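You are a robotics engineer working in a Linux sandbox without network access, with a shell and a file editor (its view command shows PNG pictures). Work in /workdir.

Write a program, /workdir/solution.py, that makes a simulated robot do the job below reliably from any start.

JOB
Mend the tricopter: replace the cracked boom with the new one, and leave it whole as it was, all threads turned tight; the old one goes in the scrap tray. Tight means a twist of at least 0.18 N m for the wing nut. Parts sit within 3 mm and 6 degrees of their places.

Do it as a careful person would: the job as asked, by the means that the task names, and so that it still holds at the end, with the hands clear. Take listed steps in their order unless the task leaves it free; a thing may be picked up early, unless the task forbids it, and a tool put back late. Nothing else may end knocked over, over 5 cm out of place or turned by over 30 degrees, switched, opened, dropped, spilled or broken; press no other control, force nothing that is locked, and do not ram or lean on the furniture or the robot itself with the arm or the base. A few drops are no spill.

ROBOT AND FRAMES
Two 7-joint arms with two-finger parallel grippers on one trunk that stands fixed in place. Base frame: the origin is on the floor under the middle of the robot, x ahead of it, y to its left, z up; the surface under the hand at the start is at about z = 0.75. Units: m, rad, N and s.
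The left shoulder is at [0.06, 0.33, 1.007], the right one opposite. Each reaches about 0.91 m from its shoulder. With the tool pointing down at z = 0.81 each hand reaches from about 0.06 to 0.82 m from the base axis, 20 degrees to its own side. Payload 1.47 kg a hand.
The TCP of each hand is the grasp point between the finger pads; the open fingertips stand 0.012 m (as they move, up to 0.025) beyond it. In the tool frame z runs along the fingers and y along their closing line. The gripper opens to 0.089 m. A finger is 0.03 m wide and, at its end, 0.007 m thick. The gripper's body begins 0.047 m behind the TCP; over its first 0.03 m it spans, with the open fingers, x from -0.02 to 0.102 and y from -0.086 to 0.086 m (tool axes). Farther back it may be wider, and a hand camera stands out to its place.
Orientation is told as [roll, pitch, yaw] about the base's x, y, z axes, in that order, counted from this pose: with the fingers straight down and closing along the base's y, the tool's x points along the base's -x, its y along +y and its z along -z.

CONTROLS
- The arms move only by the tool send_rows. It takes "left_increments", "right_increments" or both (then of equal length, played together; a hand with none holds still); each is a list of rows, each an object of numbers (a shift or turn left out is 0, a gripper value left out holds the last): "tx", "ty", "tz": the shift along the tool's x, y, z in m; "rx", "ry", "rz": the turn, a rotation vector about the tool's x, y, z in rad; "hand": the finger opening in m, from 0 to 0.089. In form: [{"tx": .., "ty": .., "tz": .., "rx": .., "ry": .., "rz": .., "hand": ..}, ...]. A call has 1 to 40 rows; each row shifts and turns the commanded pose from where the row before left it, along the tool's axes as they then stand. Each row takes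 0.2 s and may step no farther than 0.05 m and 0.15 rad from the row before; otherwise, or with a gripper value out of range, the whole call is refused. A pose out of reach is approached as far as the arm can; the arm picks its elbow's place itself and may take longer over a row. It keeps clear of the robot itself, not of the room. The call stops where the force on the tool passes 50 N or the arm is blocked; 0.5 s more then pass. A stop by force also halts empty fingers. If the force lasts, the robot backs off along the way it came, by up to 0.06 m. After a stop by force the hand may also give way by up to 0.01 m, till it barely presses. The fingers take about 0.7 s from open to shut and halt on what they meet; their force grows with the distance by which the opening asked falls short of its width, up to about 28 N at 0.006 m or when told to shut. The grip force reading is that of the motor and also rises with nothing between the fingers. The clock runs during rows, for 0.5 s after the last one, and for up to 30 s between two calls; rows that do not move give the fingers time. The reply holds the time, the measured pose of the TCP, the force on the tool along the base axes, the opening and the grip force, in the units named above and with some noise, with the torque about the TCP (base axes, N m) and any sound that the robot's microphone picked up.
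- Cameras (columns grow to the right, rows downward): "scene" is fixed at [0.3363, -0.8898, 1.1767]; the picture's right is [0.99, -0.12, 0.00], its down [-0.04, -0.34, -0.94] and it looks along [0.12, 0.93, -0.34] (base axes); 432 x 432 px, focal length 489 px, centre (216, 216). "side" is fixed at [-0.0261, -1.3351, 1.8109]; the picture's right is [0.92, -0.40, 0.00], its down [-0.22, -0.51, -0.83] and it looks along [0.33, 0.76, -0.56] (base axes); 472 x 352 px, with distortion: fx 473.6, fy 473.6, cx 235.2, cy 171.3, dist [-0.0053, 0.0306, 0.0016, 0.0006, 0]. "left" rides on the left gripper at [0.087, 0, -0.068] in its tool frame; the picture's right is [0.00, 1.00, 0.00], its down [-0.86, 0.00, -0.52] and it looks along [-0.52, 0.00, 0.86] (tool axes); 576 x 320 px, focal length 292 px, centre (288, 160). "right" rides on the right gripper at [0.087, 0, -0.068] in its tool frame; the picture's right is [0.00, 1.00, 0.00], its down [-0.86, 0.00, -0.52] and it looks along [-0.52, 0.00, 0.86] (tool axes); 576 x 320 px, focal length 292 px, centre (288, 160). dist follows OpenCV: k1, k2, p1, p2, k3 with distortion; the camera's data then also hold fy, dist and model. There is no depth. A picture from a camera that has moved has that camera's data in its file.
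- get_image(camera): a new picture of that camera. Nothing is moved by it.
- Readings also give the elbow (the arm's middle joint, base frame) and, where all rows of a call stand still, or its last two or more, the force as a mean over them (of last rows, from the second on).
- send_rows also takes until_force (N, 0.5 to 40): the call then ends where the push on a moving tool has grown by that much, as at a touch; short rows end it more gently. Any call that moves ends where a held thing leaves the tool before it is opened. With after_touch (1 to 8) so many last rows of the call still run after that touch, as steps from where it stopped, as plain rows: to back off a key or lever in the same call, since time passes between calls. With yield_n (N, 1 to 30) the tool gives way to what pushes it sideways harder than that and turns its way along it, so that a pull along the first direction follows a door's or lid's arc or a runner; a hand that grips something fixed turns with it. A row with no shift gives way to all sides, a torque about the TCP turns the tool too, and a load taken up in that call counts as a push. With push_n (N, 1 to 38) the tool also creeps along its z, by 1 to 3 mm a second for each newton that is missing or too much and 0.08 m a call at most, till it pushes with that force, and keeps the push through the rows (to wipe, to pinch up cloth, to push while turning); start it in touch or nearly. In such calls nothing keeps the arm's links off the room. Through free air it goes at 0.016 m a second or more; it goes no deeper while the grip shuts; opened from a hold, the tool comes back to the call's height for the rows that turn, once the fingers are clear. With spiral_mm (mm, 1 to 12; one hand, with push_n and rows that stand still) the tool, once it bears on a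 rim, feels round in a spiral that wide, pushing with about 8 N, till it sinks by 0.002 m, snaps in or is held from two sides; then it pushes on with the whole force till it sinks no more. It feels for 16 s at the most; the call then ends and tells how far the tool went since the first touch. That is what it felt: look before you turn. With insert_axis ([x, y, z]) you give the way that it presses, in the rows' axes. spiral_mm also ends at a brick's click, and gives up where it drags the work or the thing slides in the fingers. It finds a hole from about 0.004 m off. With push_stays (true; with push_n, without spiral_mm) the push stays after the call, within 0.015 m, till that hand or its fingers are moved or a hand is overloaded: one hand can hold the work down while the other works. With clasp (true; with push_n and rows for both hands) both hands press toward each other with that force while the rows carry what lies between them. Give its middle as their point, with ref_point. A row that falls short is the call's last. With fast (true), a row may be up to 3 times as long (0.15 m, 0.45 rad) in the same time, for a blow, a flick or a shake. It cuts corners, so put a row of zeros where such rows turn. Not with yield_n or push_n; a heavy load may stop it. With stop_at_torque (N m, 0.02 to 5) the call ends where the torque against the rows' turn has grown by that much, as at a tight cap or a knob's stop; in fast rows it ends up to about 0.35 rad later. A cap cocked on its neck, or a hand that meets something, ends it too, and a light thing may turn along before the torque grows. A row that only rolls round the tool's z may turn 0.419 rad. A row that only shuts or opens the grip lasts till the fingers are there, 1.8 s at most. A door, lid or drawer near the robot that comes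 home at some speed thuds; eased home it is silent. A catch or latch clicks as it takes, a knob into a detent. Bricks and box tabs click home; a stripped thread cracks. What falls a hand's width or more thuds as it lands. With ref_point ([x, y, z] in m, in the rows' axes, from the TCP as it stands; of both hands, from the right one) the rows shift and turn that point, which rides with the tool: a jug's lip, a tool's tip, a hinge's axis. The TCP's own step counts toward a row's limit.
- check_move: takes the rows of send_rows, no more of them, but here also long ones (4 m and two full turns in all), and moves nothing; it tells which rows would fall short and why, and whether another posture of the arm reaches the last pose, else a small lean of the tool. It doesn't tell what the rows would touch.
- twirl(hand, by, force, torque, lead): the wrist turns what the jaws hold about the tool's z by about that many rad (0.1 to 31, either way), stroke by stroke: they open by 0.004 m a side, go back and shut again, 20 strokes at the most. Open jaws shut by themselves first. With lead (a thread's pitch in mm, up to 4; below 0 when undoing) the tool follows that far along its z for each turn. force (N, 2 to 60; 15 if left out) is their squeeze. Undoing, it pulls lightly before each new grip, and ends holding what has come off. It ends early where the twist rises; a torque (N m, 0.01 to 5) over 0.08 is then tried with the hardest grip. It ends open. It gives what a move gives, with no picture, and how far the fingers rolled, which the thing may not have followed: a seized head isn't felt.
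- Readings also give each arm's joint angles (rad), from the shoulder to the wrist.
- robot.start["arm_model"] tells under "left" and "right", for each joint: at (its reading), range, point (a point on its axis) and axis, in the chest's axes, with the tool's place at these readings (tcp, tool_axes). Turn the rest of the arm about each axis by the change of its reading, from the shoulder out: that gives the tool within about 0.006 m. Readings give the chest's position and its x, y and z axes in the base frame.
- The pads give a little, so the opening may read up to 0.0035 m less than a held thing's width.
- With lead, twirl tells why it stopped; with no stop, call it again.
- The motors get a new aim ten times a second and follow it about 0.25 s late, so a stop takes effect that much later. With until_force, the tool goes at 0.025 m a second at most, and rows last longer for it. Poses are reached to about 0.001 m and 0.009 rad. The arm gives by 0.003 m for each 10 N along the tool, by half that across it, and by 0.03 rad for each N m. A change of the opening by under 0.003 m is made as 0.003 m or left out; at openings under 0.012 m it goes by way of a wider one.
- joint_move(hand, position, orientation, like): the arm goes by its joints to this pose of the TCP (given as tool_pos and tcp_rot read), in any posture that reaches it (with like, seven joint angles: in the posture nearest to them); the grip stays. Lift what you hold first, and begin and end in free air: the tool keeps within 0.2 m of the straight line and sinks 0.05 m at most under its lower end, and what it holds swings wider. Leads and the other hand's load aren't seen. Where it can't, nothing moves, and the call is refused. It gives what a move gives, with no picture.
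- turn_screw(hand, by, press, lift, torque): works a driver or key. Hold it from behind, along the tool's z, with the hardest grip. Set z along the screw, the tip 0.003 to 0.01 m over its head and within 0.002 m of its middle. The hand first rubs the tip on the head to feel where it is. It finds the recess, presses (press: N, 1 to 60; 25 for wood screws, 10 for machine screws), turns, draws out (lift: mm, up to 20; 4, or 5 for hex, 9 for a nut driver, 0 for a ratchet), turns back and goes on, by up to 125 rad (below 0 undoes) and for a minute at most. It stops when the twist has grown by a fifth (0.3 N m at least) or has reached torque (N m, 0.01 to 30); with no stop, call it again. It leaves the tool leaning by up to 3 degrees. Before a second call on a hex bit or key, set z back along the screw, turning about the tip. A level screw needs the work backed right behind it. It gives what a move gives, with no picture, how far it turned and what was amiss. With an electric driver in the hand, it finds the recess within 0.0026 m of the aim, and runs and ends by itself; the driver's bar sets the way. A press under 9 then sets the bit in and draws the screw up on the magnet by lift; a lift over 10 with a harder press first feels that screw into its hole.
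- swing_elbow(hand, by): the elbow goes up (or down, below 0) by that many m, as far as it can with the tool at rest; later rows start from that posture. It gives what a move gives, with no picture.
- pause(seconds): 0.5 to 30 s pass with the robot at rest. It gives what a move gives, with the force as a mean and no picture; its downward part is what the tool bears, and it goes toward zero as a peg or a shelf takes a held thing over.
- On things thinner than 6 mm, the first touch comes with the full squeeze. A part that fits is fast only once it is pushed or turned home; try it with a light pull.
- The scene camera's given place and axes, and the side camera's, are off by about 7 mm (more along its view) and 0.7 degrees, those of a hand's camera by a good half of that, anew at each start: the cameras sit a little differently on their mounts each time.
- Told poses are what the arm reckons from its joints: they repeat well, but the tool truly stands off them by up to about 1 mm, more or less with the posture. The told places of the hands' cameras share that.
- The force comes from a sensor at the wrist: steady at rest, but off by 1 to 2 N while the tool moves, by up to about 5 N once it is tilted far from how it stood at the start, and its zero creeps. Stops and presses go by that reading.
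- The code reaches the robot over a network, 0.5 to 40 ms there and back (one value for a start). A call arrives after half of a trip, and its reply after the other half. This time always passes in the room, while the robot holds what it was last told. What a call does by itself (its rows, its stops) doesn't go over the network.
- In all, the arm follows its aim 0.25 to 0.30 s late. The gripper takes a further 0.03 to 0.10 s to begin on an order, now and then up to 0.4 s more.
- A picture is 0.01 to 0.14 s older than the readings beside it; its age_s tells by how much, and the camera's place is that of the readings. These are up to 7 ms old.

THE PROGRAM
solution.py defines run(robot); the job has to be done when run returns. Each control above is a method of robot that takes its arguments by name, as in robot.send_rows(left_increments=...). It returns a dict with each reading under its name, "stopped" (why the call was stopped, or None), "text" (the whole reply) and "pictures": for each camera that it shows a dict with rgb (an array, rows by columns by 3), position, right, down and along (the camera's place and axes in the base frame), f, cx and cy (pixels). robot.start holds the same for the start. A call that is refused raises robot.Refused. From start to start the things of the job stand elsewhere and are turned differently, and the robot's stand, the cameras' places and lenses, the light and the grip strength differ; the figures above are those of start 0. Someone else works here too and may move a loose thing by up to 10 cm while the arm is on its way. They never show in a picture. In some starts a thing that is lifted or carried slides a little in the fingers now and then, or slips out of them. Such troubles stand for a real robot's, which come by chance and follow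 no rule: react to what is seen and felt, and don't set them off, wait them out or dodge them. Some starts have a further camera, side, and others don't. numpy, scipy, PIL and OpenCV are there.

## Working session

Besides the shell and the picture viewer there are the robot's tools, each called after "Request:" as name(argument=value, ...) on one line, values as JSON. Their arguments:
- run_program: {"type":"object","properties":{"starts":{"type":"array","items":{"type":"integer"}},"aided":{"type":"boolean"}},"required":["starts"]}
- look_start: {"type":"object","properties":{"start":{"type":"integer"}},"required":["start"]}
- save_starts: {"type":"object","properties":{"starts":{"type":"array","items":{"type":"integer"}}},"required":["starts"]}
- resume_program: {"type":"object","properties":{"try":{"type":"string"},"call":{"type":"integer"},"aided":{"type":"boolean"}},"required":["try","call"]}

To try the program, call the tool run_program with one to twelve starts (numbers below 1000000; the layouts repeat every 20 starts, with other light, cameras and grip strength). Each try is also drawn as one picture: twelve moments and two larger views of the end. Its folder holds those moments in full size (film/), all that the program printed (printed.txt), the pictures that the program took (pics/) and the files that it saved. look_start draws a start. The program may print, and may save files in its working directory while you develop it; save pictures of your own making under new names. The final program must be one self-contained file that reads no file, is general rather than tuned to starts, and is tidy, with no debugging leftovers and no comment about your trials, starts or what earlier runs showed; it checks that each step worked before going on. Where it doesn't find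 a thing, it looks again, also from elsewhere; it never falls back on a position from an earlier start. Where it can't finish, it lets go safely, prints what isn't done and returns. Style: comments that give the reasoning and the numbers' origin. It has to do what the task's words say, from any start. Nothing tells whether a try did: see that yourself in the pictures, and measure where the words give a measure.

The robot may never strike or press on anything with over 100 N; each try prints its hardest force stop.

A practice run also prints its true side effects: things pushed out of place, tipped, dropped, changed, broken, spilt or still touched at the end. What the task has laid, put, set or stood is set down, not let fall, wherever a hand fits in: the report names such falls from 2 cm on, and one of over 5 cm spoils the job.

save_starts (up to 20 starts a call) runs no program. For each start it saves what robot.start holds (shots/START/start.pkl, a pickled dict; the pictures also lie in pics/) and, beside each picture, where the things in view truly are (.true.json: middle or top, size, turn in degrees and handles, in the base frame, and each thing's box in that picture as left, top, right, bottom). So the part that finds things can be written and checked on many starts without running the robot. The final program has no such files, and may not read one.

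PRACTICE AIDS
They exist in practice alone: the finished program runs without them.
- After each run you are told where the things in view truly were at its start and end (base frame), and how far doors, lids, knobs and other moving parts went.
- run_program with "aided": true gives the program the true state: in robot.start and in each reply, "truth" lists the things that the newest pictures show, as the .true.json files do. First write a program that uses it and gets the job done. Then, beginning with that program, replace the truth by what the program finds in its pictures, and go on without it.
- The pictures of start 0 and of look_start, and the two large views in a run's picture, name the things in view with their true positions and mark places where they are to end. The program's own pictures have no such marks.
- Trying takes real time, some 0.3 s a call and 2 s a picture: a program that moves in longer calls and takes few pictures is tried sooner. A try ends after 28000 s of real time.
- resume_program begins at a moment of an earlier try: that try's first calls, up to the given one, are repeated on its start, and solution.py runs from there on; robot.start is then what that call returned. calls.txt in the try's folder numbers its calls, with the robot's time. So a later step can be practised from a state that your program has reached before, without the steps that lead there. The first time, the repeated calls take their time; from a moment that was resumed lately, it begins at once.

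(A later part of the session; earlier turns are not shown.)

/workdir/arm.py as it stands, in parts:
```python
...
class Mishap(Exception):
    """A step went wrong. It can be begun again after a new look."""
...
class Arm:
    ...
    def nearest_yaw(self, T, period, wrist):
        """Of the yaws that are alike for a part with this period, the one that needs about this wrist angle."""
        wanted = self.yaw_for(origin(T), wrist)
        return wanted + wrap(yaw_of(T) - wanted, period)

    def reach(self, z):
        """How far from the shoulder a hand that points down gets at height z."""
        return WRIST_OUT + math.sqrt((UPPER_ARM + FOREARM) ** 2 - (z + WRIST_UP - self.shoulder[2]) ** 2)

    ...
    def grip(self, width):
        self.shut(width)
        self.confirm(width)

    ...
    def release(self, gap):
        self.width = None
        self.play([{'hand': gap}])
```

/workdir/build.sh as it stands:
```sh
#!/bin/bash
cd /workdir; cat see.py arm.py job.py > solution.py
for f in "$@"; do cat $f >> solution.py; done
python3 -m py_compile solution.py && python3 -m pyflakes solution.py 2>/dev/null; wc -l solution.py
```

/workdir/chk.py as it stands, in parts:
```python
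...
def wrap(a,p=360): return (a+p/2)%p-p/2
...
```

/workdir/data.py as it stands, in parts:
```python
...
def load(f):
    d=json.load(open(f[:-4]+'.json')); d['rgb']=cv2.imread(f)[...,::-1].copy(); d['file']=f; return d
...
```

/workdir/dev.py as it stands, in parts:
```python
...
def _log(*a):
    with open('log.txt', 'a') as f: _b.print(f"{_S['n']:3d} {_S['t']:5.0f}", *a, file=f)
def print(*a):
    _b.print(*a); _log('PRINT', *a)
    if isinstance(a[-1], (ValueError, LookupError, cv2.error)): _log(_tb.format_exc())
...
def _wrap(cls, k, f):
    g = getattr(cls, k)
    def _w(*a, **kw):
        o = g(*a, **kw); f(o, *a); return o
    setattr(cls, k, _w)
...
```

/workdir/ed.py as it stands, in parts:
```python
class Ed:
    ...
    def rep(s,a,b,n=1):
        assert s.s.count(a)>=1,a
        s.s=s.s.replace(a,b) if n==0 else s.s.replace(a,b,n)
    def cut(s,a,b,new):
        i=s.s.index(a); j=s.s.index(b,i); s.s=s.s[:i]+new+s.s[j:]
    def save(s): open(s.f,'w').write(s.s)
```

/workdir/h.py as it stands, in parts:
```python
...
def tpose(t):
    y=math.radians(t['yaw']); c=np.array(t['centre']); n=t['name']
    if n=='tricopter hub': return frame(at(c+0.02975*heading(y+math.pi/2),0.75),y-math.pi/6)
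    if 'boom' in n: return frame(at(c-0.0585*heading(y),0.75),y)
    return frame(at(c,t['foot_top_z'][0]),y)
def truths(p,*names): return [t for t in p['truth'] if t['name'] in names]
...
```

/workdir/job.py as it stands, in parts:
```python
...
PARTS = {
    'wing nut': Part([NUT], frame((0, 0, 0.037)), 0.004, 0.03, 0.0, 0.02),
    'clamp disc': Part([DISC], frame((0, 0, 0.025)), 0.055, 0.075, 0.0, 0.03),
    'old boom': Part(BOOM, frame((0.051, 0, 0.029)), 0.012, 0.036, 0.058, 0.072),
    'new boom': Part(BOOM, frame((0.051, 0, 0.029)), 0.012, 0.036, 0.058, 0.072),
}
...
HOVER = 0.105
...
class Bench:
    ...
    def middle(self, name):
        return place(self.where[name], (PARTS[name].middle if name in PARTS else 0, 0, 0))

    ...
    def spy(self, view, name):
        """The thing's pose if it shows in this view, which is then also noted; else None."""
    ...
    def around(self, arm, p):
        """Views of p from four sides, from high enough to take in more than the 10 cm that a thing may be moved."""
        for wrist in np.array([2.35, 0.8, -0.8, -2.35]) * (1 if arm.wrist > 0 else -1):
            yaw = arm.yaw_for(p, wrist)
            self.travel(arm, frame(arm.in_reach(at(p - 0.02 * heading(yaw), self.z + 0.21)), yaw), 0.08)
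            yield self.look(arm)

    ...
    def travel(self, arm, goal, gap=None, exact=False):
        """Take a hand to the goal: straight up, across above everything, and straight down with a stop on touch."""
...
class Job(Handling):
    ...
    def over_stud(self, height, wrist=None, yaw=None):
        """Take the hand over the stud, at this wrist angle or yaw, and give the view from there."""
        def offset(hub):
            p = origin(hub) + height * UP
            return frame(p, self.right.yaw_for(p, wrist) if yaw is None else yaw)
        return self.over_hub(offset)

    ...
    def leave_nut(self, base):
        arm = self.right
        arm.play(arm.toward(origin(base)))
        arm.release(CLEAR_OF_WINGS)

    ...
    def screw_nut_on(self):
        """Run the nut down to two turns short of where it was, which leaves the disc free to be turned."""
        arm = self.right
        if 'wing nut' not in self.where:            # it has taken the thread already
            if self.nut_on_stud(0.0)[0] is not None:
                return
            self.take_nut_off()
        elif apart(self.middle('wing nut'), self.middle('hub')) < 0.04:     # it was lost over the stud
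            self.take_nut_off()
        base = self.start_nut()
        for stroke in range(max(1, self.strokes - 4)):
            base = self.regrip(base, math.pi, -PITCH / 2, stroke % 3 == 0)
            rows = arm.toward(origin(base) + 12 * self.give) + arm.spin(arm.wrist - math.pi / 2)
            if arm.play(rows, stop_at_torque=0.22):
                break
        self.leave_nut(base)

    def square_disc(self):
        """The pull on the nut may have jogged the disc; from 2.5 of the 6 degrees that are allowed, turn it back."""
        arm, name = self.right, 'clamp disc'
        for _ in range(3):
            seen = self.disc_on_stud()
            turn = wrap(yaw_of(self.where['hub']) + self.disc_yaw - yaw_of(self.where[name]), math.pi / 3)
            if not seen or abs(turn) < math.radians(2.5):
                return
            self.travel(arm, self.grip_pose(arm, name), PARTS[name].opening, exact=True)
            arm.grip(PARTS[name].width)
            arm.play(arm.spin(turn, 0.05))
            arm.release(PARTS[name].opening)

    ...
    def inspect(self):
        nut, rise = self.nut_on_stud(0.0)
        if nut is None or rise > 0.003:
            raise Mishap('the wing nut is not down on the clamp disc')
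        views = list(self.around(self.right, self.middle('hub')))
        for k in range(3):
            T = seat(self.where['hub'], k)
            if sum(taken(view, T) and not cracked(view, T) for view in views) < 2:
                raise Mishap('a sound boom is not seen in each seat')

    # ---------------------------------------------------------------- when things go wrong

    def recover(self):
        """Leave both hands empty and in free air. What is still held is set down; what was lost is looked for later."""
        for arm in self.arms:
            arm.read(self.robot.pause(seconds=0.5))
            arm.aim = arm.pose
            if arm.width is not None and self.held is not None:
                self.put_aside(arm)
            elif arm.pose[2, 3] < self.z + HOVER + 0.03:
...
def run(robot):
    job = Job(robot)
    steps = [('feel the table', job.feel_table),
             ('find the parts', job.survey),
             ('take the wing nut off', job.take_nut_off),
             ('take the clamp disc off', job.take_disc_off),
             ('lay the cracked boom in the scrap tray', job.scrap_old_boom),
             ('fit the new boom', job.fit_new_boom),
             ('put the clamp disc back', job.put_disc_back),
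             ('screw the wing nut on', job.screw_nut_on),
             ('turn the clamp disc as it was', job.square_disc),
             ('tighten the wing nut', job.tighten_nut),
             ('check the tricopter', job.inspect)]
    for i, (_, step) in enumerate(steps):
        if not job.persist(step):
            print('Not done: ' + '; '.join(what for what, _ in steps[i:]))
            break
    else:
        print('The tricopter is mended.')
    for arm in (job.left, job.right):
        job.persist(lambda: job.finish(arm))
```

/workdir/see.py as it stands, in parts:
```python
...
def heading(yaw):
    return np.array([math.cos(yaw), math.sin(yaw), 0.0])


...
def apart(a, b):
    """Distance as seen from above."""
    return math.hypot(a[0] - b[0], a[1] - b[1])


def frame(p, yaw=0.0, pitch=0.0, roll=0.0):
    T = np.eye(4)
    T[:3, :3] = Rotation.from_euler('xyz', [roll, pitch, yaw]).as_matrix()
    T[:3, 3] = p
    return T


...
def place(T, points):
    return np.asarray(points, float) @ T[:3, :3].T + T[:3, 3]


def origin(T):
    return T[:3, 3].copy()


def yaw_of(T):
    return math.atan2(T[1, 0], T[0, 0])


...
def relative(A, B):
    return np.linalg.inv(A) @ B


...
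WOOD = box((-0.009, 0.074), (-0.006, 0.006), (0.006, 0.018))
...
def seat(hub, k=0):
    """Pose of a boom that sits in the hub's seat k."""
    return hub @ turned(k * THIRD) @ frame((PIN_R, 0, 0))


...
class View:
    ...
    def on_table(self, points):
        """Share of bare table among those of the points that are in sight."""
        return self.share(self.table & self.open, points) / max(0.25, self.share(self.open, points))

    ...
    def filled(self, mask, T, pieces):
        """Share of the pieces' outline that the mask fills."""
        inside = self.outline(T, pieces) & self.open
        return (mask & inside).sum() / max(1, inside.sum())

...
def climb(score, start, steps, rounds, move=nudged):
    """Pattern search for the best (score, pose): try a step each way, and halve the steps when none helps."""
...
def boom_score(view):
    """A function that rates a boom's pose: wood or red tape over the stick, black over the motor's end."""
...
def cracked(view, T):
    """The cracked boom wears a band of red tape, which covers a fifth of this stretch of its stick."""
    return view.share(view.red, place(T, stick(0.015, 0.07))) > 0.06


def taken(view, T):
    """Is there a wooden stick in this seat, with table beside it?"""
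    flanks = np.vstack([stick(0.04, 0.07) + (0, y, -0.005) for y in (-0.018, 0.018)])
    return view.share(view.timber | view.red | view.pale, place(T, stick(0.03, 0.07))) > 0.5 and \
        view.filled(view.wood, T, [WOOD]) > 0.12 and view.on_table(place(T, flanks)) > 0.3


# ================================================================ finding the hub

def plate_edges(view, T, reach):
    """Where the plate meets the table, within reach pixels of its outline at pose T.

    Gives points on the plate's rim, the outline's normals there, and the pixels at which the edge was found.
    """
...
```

```bash
cd /workdir && cp see.py see_v10.py; cp arm.py arm_v10.py; cp job.py job_v10.py; cat > p10.py <<'EOF'
from ed import Ed
e=Ed('see.py')
e.rep('''        view.filled(view.wood, T, [WOOD]) > 0.12 and view.on_table(place(T, flanks)) > 0.3
''','''        view.filled(view.wood, T, [WOOD]) > 0.12 and view.on_table(place(T, flanks)) > 0.3


def skew_in_seat(view, T):
    """The angle by which a boom stands askew in this seat. It swivels about the guides' middle, 10 mm from its pin."""
    def swivelled(T, x):
        return T @ frame((0.01, 0, 0), x[0]) @ frame((-0.01, 0, 0))
    return yaw_of(relative(T, climb(boom_score(view), T, (0.02,), 4, swivelled)[1]))
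''')
e.save()
e=Ed('job.py')
e.rep('''    def square_disc(self):
''','''    def boom_skews(self):
        """How askew each of the three booms stands, by views from all round; each has to be there and sound."""
        skews = [[], [], []]
        for view in self.around(self.right, self.middle('hub')):
            hub = self.spy(view, 'hub')
            for k in range(3 * (hub is not None)):
                T = seat(hub, k)
                if taken(view, T) and not cracked(view, T):
                    skews[k].append(skew_in_seat(view, T))
        if min(map(len, skews)) < 2:
            raise Mishap('a sound boom is not seen in each seat')
        return [np.median(found) for found in skews]

    def straighten_booms(self):
        """The hub creeps while the nut is turned and the booms' feet stay behind, as far as the guides' play allows.

        A degree is 2 mm at the motor. A boom in reach that is off by more is squeezed where it should be, which
        centres it, before the nut clamps it for good.
        """
        arm, part = self.right, PARTS['new boom']

        def grip_for(k):
            T = seat(self.where['hub'], k) @ part.grip
            return frame(origin(T), arm.nearest_yaw(T, math.pi, 0.0))
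        for k, skew in enumerate(self.boom_skews()):
            if abs(skew) > math.radians(1) and apart(origin(grip_for(k)), arm.shoulder) < arm.reach(self.z + HOVER):
                self.over_stud(HOVER, yaw=yaw_of(grip_for(k)))
                self.travel(arm, grip_for(k), part.opening, exact=True)
                arm.grip(part.width)
                arm.release(part.opening)

    def square_disc(self):
''')
e.rep('''                self.leave_nut(base)
                return True
''','''                self.leave_nut(base)
                print('The wing nut is tightened to %.2f N m.' % twist)
                return True
''')
e.cut('''        views = list(self.around(self.right, self.middle('hub')))
''','''
    # ---------------------------------------------------------------- when things go wrong''','''        skew = math.degrees(max(map(abs, self.boom_skews())))
        if skew > 3.5:                              # its middle, 48 mm from where it swivels, is then 3 mm off
            raise Mishap('a boom stands askew by %.1f degrees' % skew)
        print('The booms stand straight within %.1f degrees.' % skew)
''')
e.rep('''             ('turn the clamp disc as it was', job.square_disc),
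''','''             ('straighten the booms', job.straighten_booms),
             ('turn the clamp disc as it was', job.square_disc),
''')
e.save()
EOF
cat ed.py; python3 p10.py && awk 'length>120' see.py arm.py job.py; sed -n '/def inspect/,/def recover/p' job.py; cat >> dev.py <<'EOF'
_wrap(Job, 'boom_skews', lambda o, j: _log('  skews', np.degrees(o).round(1)))
EOF
./build.sh dev.py
```

```text
class Ed:
    def __init__(s,f): s.f=f; s.s=open(f).read()
    def rep(s,a,b,n=1):
        assert s.s.count(a)>=1,a
        s.s=s.s.replace(a,b) if n==0 else s.s.replace(a,b,n)
    def cut(s,a,b,new):
        i=s.s.index(a); j=s.s.index(b,i); s.s=s.s[:i]+new+s.s[j:]
    def save(s): open(s.f,'w').write(s.s)
    def inspect(self):
        nut, rise = self.nut_on_stud(0.0)
        if nut is None or rise > 0.003:
            raise Mishap('the wing nut is not down on the clamp disc')
        skew = math.degrees(max(map(abs, self.boom_skews())))
        if skew > 3.5:                              # its middle, 48 mm from where it swivels, is then 3 mm off
            raise Mishap('a boom stands askew by %.1f degrees' % skew)
        print('The booms stand straight within %.1f degrees.' % skew)

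    # ---------------------------------------------------------------- when things go wrong

    def recover(self):
2315 solution.py
```

```bash
cd /workdir && cat > p10.py <<'EOF'
from ed import Ed
e=Ed('job.py')
e.rep('''        """How askew each of the three booms stands, by views from all round; each has to be there and sound."""''',
'''        """For each seat in which views from all round show a sound boom, how askew that stands."""''')
e.rep('''        if min(map(len, skews)) < 2:
            raise Mishap('a sound boom is not seen in each seat')
        return [np.median(found) for found in skews]
''','''        return {k: abs(np.median(found)) for k, found in enumerate(skews) if len(found) > 1}
''')
e.rep("for k, skew in enumerate(self.boom_skews()):\n            if abs(skew) >","for k, skew in self.boom_skews().items():\n            if skew >")
e.rep('''        skew = math.degrees(max(map(abs, self.boom_skews())))
''','''        skews = self.boom_skews()
        if len(skews) < 3:
            raise Mishap('a sound boom is not seen in each seat')
        skew = math.degrees(max(skews.values()))
''')
e.save()
e=Ed('dev.py'); e.rep("np.degrees(o).round(1)","{k: round(math.degrees(v), 1) for k, v in o.items()}"); e.save()
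EOF
python3 p10.py; ./build.sh dev.py; cat > a35.py <<'EOF'
from h import *
L={}
for d in sorted(glob.glob('runs/04[78]_*')+glob.glob('runs/05[03]_*')):
    n=int(d.split('start')[1])%20; rec=json.load(open(d+'/rec.json'))
    lf=[t for r in rec for t in truths(r,'leaflet')]; hb=[t for r in rec for t in truths(r,'tricopter hub')]
    if lf: L[n]=(lf[0],tpose(hb[0]))
print(L[min(L)][0])
sh=np.array([0.06,-0.33,1.007])
for n,(lf,hub) in sorted(L.items()):
    y=math.radians(lf['yaw']); back=heading(y+math.pi/2); back*=np.sign(back[0]); foot=np.array(lf['centre'])@back-lf['size'][1]/2
    out=[]
    for k in range(3):
        T=seat(hub,k)@PARTS['new boom'].grip; p=origin(T); b=math.atan2(p[1]-sh[1],p[0]-sh[0]); w=b-math.pi; yaw=w+wrap(yaw_of(T)-w,math.pi)
        cam=p-0.115*heading(yaw); out.append('%4.0f%s'%(1000*(foot-cam@back),'*' if apart(p,sh)>0.718 else ' '))
    print(n,*out,'motor',round(1000*min(foot-place(seat(hub,k),(0.125,0,0))@back for k in range(3))))
EOF
python3 a35.py
```

```text
2316 solution.py
{'name': 'leaflet', 'centre': [0.85, 0.128, 0.883], 'size': [0.42, 0.193, 0.265], 'yaw': -81.0, 'tilt': 0, 'foot_top_z': [0.75, 1.015]}
0  298   172   338  motor 207
1  142   -18   151  motor 23
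2  211    51   310  motor 92
3  185    23   288  motor 64
4  122    31   115  motor 60
5  341   176   456  motor 217
6  167    79   157  motor 107
7  203    41*  165  motor 76
8  225    60   193  motor 97
9  384   262   321  motor 285
10  187    56   233  motor 93
11  179    33*  129  motor 63
12   46    69   108  motor 69
13  322   179   387  motor 217
14  161    29   210  motor 65
15  182   187   235  motor 203
16  160    19   222  motor 57
17  246    84   209  motor 120
18  134   186    41* motor 70
19  261   117   329  motor 155
```

Request:
run_program(starts=[85,86,87,88,91,92,94,96,98,181,184,190], aided=true)

```text
start 85: the program ran to its end; ended at 586 s after 409 calls; force stops 0; side effects: none; picture: runs/055_start85/film.png
truly, at the start (base frame, m): tricopter hub middle [0.428, -0.039, 0.769], turned -90.0 degrees; boom middle [0.591, -0.405, 0.774], turned -139.0 degrees; boom middle [0.537, -0.039, 0.774], turned 0.0 degrees; boom middle [0.417, 0.03, 0.774], turned 120.0 degrees; clamp disc middle [0.457, -0.039, 0.774], turned -90.0 degrees; wing nut middle [0.457, -0.039, 0.791], turned -90.0 degrees; cracked boom middle [0.417, -0.108, 0.774], turned -120.0 degrees; tri scrap top [0.617, 0.16, 0.754], turned 137.0 degrees; scrap tray middle [0.617, 0.16, 0.765], turned 137.0 degrees
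truly, at the end (base frame, m): tricopter hub middle [0.43, -0.04, 0.769], turned -90.0 degrees; boom middle [0.42, -0.109, 0.774], turned -120.0 degrees; boom middle [0.539, -0.04, 0.774], turned 0.0 degrees; boom middle [0.42, 0.028, 0.774], turned 120.0 degrees; clamp disc middle [0.459, -0.041, 0.774], turned -90.0 degrees; wing nut middle [0.46, -0.04, 0.791], turned -91.0 degrees; cracked boom middle [0.619, 0.158, 0.778], turned 137.0 degrees; tri scrap top [0.617, 0.16, 0.754], turned 137.0 degrees; receiver card middle [0.602, -0.635, 0.775], turned 180.0 degrees; receiver card middle [0.602, -0.673, 0.775], turned 180.0 degrees; receiver card middle [0.602, -0.711, 0.775], turned 180.0 degrees
The wing nut is tightened to 0.38 N m.
The booms stand straight within 0.5 degrees.
The tricopter is mended.

start 86: the program ran to its end; ended at 520 s after 340 calls; force stops 0; side effects: none; picture: runs/055_start86/film.png
truly, at the start (base frame, m): tricopter hub middle [0.563, -0.224, 0.769], turned -142.0 degrees; boom middle [0.695, -0.467, 0.774], turned 128.0 degrees; boom middle [0.629, -0.31, 0.774], turned -52.0 degrees; boom middle [0.611, -0.174, 0.774], turned 68.0 degrees; clamp disc middle [0.581, -0.247, 0.774], turned -142.0 degrees; wing nut middle [0.581, -0.247, 0.791], turned -142.0 degrees; cracked boom middle [0.502, -0.258, 0.774], turned -172.0 degrees; tri scrap top [0.485, 0.076, 0.754], turned -126.0 degrees; scrap tray middle [0.485, 0.076, 0.765], turned -126.0 degrees
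truly, at the end (base frame, m): tricopter hub middle [0.562, -0.223, 0.769], turned -142.0 degrees; boom middle [0.502, -0.258, 0.774], turned -171.0 degrees; boom middle [0.629, -0.309, 0.774], turned -52.0 degrees; boom middle [0.61, -0.173, 0.774], turned 68.0 degrees; clamp disc middle [0.58, -0.246, 0.774], turned -141.0 degrees; wing nut middle [0.58, -0.247, 0.791], turned -103.0 degrees; cracked boom middle [0.486, 0.075, 0.778], turned -126.0 degrees; tri scrap top [0.485, 0.076, 0.754], turned -126.0 degrees
The wing nut is tightened to 0.29 N m.
The booms stand straight within 1.1 degrees.
The tricopter is mended.

start 87: the program ran to its end; ended at 547 s after 365 calls; force stops 0; side effects: none; picture: runs/055_start87/film.png
truly, at the start (base frame, m): tricopter hub middle [0.644, 0.015, 0.769], turned -60.0 degrees; boom middle [0.638, -0.308, 0.774], turned -140.0 degrees; boom middle [0.738, 0.07, 0.774], turned 30.0 degrees; boom middle [0.6, 0.069, 0.774], turned 150.0 degrees; clamp disc middle [0.669, 0.03, 0.774], turned -60.0 degrees; wing nut middle [0.669, 0.03, 0.791], turned -60.0 degrees; cracked boom middle [0.67, -0.049, 0.774], turned -90.0 degrees; tri scrap top [0.738, 0.281, 0.754], turned -80.0 degrees; scrap tray middle [0.738, 0.281, 0.765], turned -80.0 degrees
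truly, at the end (base frame, m): tricopter hub middle [0.646, 0.019, 0.769], turned -61.0 degrees; boom middle [0.67, -0.047, 0.774], turned -90.0 degrees; boom middle [0.741, 0.072, 0.774], turned 30.0 degrees; boom middle [0.603, 0.074, 0.774], turned 150.0 degrees; clamp disc middle [0.671, 0.033, 0.774], turned -59.0 degrees; wing nut middle [0.672, 0.033, 0.791], turned 83.0 degrees; cracked boom middle [0.736, 0.279, 0.778], turned 99.0 degrees; tri scrap top [0.738, 0.281, 0.754], turned -80.0 degrees; receiver card middle [0.652, -0.635, 0.775], turned 180.0 degrees
The wing nut is tightened to 0.38 N m.
The booms stand straight within 1.3 degrees.
The tricopter is mended.

start 88: the program ran to its end; ended at 639 s after 431 calls; force stops 0; side effects: none; picture: runs/055_start88/film.png
truly, at the start (base frame, m): tricopter hub middle [0.553, -0.086, 0.769], turned -63.0 degrees; boom middle [0.555, -0.423, 0.774], turned 5.0 degrees; boom middle [0.65, -0.036, 0.774], turned 27.0 degrees; boom middle [0.512, -0.03, 0.774], turned 147.0 degrees; clamp disc middle [0.579, -0.073, 0.774], turned -63.0 degrees; wing nut middle [0.579, -0.073, 0.791], turned -63.0 degrees; cracked boom middle [0.576, -0.152, 0.774], turned -93.0 degrees; tri scrap top [0.646, 0.136, 0.754], turned -90.0 degrees; scrap tray middle [0.646, 0.136, 0.765], turned -90.0 degrees
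truly, at the end (base frame, m): tricopter hub middle [0.558, -0.084, 0.769], turned -63.0 degrees; boom middle [0.581, -0.151, 0.774], turned -92.0 degrees; boom middle [0.656, -0.035, 0.774], turned 27.0 degrees; boom middle [0.517, -0.029, 0.774], turned 149.0 degrees; clamp disc middle [0.584, -0.071, 0.774], turned -63.0 degrees; wing nut middle [0.585, -0.071, 0.791], turned 81.0 degrees; cracked boom middle [0.65, 0.138, 0.778], turned 91.0 degrees; tri scrap top [0.646, 0.136, 0.754], turned -90.0 degrees
Trying again: the new boom is not in its seat
The wing nut is tightened to 0.30 N m.
The booms stand straight within 1.8 degrees.
The tricopter is mended.

start 91: the program ran to its end; ended at 567 s after 366 calls; force stops 0; side effects: none; picture: runs/055_start91/film.png
truly, at the start (base frame, m): tricopter hub middle [0.684, -0.109, 0.769], turned -48.0 degrees; boom middle [0.521, -0.454, 0.774], turned -11.0 degrees; boom middle [0.765, -0.036, 0.774], turned 42.0 degrees; boom middle [0.63, -0.064, 0.774], turned 162.0 degrees; clamp disc middle [0.705, -0.089, 0.774], turned -48.0 degrees; wing nut middle [0.705, -0.089, 0.791], turned -48.0 degrees; cracked boom middle [0.722, -0.167, 0.774], turned -78.0 degrees; tri scrap top [0.666, 0.182, 0.754], turned -68.0 degrees; scrap tray middle [0.666, 0.182, 0.765], turned -68.0 degrees
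truly, at the end (base frame, m): tricopter hub middle [0.687, -0.106, 0.769], turned -47.0 degrees; boom middle [0.725, -0.163, 0.774], turned -78.0 degrees; boom middle [0.767, -0.033, 0.774], turned 41.0 degrees; boom middle [0.632, -0.062, 0.774], turned 162.0 degrees; clamp disc middle [0.708, -0.085, 0.774], turned -47.0 degrees; wing nut middle [0.708, -0.086, 0.791], turned 86.0 degrees; cracked boom middle [0.667, 0.187, 0.778], turned 112.0 degrees; tri scrap top [0.666, 0.182, 0.754], turned -68.0 degrees
The wing nut is tightened to 0.30 N m.
The booms stand straight within 1.4 degrees.
The tricopter is mended.

start 92: the program ran to its end; ended at 516 s after 347 calls; force stops 0; side effects: none; picture: runs/055_start92/film.png
truly, at the start (base frame, m): tricopter hub middle [0.578, -0.093, 0.769], turned -28.0 degrees; boom middle [0.379, -0.285, 0.774], turned -21.0 degrees; boom middle [0.629, 0.003, 0.774], turned 62.0 degrees; boom middle [0.512, -0.07, 0.774], turned -178.0 degrees; clamp disc middle [0.592, -0.067, 0.774], turned -28.0 degrees; wing nut middle [0.592, -0.067, 0.791], turned -28.0 degrees; cracked boom middle [0.634, -0.134, 0.774], turned -58.0 degrees; tri scrap top [0.453, 0.18, 0.754], turned -95.0 degrees; scrap tray middle [0.453, 0.18, 0.765], turned -95.0 degrees; leaflet middle [0.84, -0.045, 0.883], turned -92.0 degrees
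truly, at the end (base frame, m): tricopter hub middle [0.577, -0.09, 0.769], turned -30.0 degrees; boom middle [0.631, -0.134, 0.774], turned -60.0 degrees; boom middle [0.631, 0.003, 0.774], turned 60.0 degrees; boom middle [0.512, -0.064, 0.774], turned 179.0 degrees; clamp disc middle [0.591, -0.065, 0.774], turned -29.0 degrees; wing nut middle [0.592, -0.065, 0.791], turned 92.0 degrees; cracked boom middle [0.453, 0.179, 0.778], turned -95.0 degrees; tri scrap top [0.453, 0.18, 0.754], turned -95.0 degrees; receiver card middle [0.552, -0.685, 0.775], turned 180.0 degrees; receiver card middle [0.552, -0.723, 0.775], turned 180.0 degrees; receiver card middle [0.552, -0.761, 0.775], turned 180.0 degrees
The wing nut is tightened to 0.29 N m.
The booms stand straight within 0.3 degrees.
The tricopter is mended.

start 94: the program ran to its end; ended at 587 s after 384 calls; force stops 0; side effects: none; picture: runs/055_start94/film.png
truly, at the start (base frame, m): tricopter hub middle [0.577, -0.171, 0.769], turned -122.0 degrees; boom middle [0.601, -0.395, 0.774], turned -14.0 degrees; boom middle [0.669, -0.229, 0.774], turned -32.0 degrees; boom middle [0.605, -0.107, 0.774], turned 88.0 degrees; clamp disc middle [0.602, -0.187, 0.774], turned -122.0 degrees; wing nut middle [0.602, -0.187, 0.791], turned -122.0 degrees; cracked boom middle [0.531, -0.224, 0.774], turned -152.0 degrees; tri scrap top [0.638, 0.18, 0.754], turned -77.0 degrees; scrap tray middle [0.638, 0.18, 0.765], turned -77.0 degrees
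truly, at the end (base frame, m): tricopter hub middle [0.576, -0.172, 0.769], turned -124.0 degrees; boom middle [0.529, -0.224, 0.774], turned -154.0 degrees; boom middle [0.666, -0.233, 0.774], turned -34.0 degrees; boom middle [0.604, -0.109, 0.774], turned 87.0 degrees; clamp disc middle [0.6, -0.188, 0.774], turned -124.0 degrees; wing nut middle [0.6, -0.189, 0.791], turned -111.0 degrees; cracked boom middle [0.639, 0.181, 0.778], turned 102.0 degrees; tri scrap top [0.638, 0.18, 0.754], turned -77.0 degrees
The wing nut is tightened to 0.32 N m.
The booms stand straight within 1.4 degrees.
The tricopter is mended.

start 96: the program ran to its end; ended at 532 s after 365 calls; force stops 0; side effects: none; picture: runs/055_start96/film.png
truly, at the start (base frame, m): tricopter hub middle [0.539, -0.01, 0.769], turned -120.0 degrees; boom middle [0.399, -0.321, 0.774], turned -20.0 degrees; boom middle [0.633, -0.064, 0.774], turned -30.0 degrees; boom middle [0.564, 0.055, 0.774], turned 90.0 degrees; clamp disc middle [0.564, -0.024, 0.774], turned -120.0 degrees; wing nut middle [0.564, -0.024, 0.791], turned -120.0 degrees; cracked boom middle [0.496, -0.064, 0.774], turned -150.0 degrees; tri scrap top [0.56, 0.266, 0.754], turned -98.0 degrees; scrap tray middle [0.56, 0.266, 0.765], turned -98.0 degrees
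truly, at the end (base frame, m): tricopter hub middle [0.537, -0.013, 0.769], turned -120.0 degrees; boom middle [0.494, -0.067, 0.774], turned -149.0 degrees; boom middle [0.631, -0.067, 0.774], turned -30.0 degrees; boom middle [0.564, 0.053, 0.774], turned 89.0 degrees; clamp disc middle [0.562, -0.027, 0.774], turned -119.0 degrees; wing nut middle [0.563, -0.027, 0.791], turned -85.0 degrees; cracked boom middle [0.558, 0.266, 0.778], turned -98.0 degrees; tri scrap top [0.56, 0.266, 0.754], turned -98.0 degrees; receiver card middle [0.602, -0.635, 0.775], turned 180.0 degrees; receiver card middle [0.602, -0.673, 0.775], turned 180.0 degrees; receiver card middle [0.602, -0.711, 0.775], turned 180.0 degrees
The wing nut is tightened to 0.29 N m.
The booms stand straight within 0.6 degrees.
The tricopter is mended.

start 98: the program ran to its end; ended at 546 s after 362 calls; force stops 0; side effects: none; picture: runs/055_start98/film.png
truly, at the start (base frame, m): tricopter hub middle [0.587, 0.078, 0.769], turned -168.0 degrees; boom middle [0.541, -0.333, 0.774], turned -152.0 degrees; boom middle [0.61, -0.029, 0.774], turned -78.0 degrees; boom middle [0.653, 0.102, 0.774], turned 42.0 degrees; clamp disc middle [0.593, 0.049, 0.774], turned -168.0 degrees; wing nut middle [0.593, 0.049, 0.791], turned -168.0 degrees; cracked boom middle [0.518, 0.074, 0.774], turned 162.0 degrees; tri scrap top [0.612, 0.318, 0.754], turned -72.0 degrees; scrap tray middle [0.612, 0.318, 0.765], turned -72.0 degrees
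truly, at the end (base frame, m): tricopter hub middle [0.588, 0.081, 0.769], turned -167.0 degrees; boom middle [0.519, 0.076, 0.774], turned 163.0 degrees; boom middle [0.612, -0.026, 0.774], turned -77.0 degrees; boom middle [0.654, 0.105, 0.774], turned 41.0 degrees; clamp disc middle [0.594, 0.052, 0.774], turned -167.0 degrees; wing nut middle [0.595, 0.052, 0.791], turned -79.0 degrees; cracked boom middle [0.611, 0.318, 0.778], turned 107.0 degrees; tri scrap top [0.612, 0.318, 0.754], turned -72.0 degrees; receiver card middle [0.552, -0.585, 0.775], turned -180.0 degrees; receiver card middle [0.552, -0.623, 0.775], turned -180.0 degrees; receiver card middle [0.552, -0.661, 0.775], turned -180.0 degrees; card holder middle [0.552, -0.665, 0.757], turned -90.0 degrees; timer cover middle [0.649, -0.645, 0.769], turned -87.0 degrees
The wing nut is tightened to 0.29 N m.
The booms stand straight within 0.9 degrees.
The tricopter is mended.

start 181: the program ran to its end; ended at 567 s after 383 calls; force stops 0; side effects: none; picture: runs/055_start181/film.png
truly, at the start (base frame, m): tricopter hub middle [0.65, -0.199, 0.769], turned -99.0 degrees; boom middle [0.684, -0.387, 0.774], turned -161.0 degrees; boom middle [0.757, -0.216, 0.774], turned -9.0 degrees; boom middle [0.651, -0.129, 0.774], turned 111.0 degrees; clamp disc middle [0.679, -0.203, 0.774], turned -99.0 degrees; wing nut middle [0.679, -0.203, 0.791], turned -99.0 degrees; cracked boom middle [0.629, -0.265, 0.774], turned -129.0 degrees; tri scrap top [0.68, 0.148, 0.754], turned -101.0 degrees; scrap tray middle [0.68, 0.148, 0.765], turned -101.0 degrees
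truly, at the end (base frame, m): tricopter hub middle [0.653, -0.199, 0.769], turned -99.0 degrees; boom middle [0.631, -0.265, 0.774], turned -129.0 degrees; boom middle [0.76, -0.216, 0.774], turned -9.0 degrees; boom middle [0.653, -0.129, 0.774], turned 112.0 degrees; clamp disc middle [0.681, -0.203, 0.774], turned -99.0 degrees; wing nut middle [0.682, -0.204, 0.791], turned -108.0 degrees; cracked boom middle [0.676, 0.149, 0.778], turned 78.0 degrees; tri scrap top [0.68, 0.148, 0.754], turned -101.0 degrees
The wing nut is tightened to 0.34 N m.
The booms stand straight within 1.2 degrees.
The tricopter is mended.

start 184: the program ran to its end; ended at 942 s after 662 calls; force stops 0; side effects: none; picture: runs/055_start184/film.png
truly, at the start (base frame, m): tricopter hub middle [0.543, -0.132, 0.769], turned -144.0 degrees; boom middle [0.673, -0.412, 0.774], turned 113.0 degrees; boom middle [0.608, -0.22, 0.774], turned -54.0 degrees; boom middle [0.593, -0.083, 0.774], turned 66.0 degrees; clamp disc middle [0.561, -0.156, 0.774], turned -144.0 degrees; wing nut middle [0.561, -0.156, 0.791], turned -144.0 degrees; cracked boom middle [0.482, -0.164, 0.774], turned -174.0 degrees; tri scrap top [0.525, 0.119, 0.754], turned -92.0 degrees; scrap tray middle [0.525, 0.119, 0.765], turned -92.0 degrees
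truly, at the end (base frame, m): tricopter hub middle [0.556, -0.136, 0.769], turned -143.0 degrees; boom middle [0.495, -0.169, 0.774], turned -174.0 degrees; boom middle [0.622, -0.223, 0.774], turned -53.0 degrees; boom middle [0.604, -0.086, 0.774], turned 68.0 degrees; clamp disc middle [0.574, -0.159, 0.774], turned -144.0 degrees; wing nut middle [0.574, -0.16, 0.791], turned -101.0 degrees; cracked boom middle [0.526, 0.119, 0.778], turned -92.0 degrees; tri scrap top [0.526, 0.119, 0.754], turned -92.0 degrees; receiver card middle [0.552, -0.735, 0.775], turned 180.0 degrees
Trying again: the new boom is not in its seat
Trying again: the new boom is not in its seat
Trying again: the new boom is not in its seat
Trying again: the part slipped out of the fingers
The wing nut is tightened to 0.31 N m.
The booms stand straight within 1.7 degrees.
The tricopter is mended.

start 190: the program ran to its end; ended at 511 s after 341 calls; force stops 0; side effects: none; picture: runs/055_start190/film.png
truly, at the start (base frame, m): tricopter hub middle [0.617, -0.194, 0.769], turned -119.0 degrees; boom middle [0.597, -0.444, 0.774], turned 134.0 degrees; boom middle [0.713, -0.246, 0.774], turned -29.0 degrees; boom middle [0.641, -0.129, 0.774], turned 91.0 degrees; clamp disc middle [0.643, -0.208, 0.774], turned -119.0 degrees; wing nut middle [0.643, -0.208, 0.791], turned -119.0 degrees; cracked boom middle [0.575, -0.249, 0.774], turned -149.0 degrees; tri scrap top [0.632, 0.067, 0.754], turned -54.0 degrees; scrap tray middle [0.632, 0.067, 0.765], turned -54.0 degrees
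truly, at the end (base frame, m): tricopter hub middle [0.618, -0.189, 0.769], turned -119.0 degrees; boom middle [0.577, -0.244, 0.774], turned -148.0 degrees; boom middle [0.714, -0.241, 0.774], turned -29.0 degrees; boom middle [0.642, -0.123, 0.774], turned 92.0 degrees; clamp disc middle [0.644, -0.202, 0.774], turned -118.0 degrees; wing nut middle [0.644, -0.203, 0.791], turned -112.0 degrees; cracked boom middle [0.63, 0.068, 0.778], turned 127.0 degrees; tri scrap top [0.632, 0.067, 0.754], turned -54.0 degrees
The wing nut is tightened to 0.32 N m.
The booms stand straight within 1.1 degrees.
The tricopter is mended.
```

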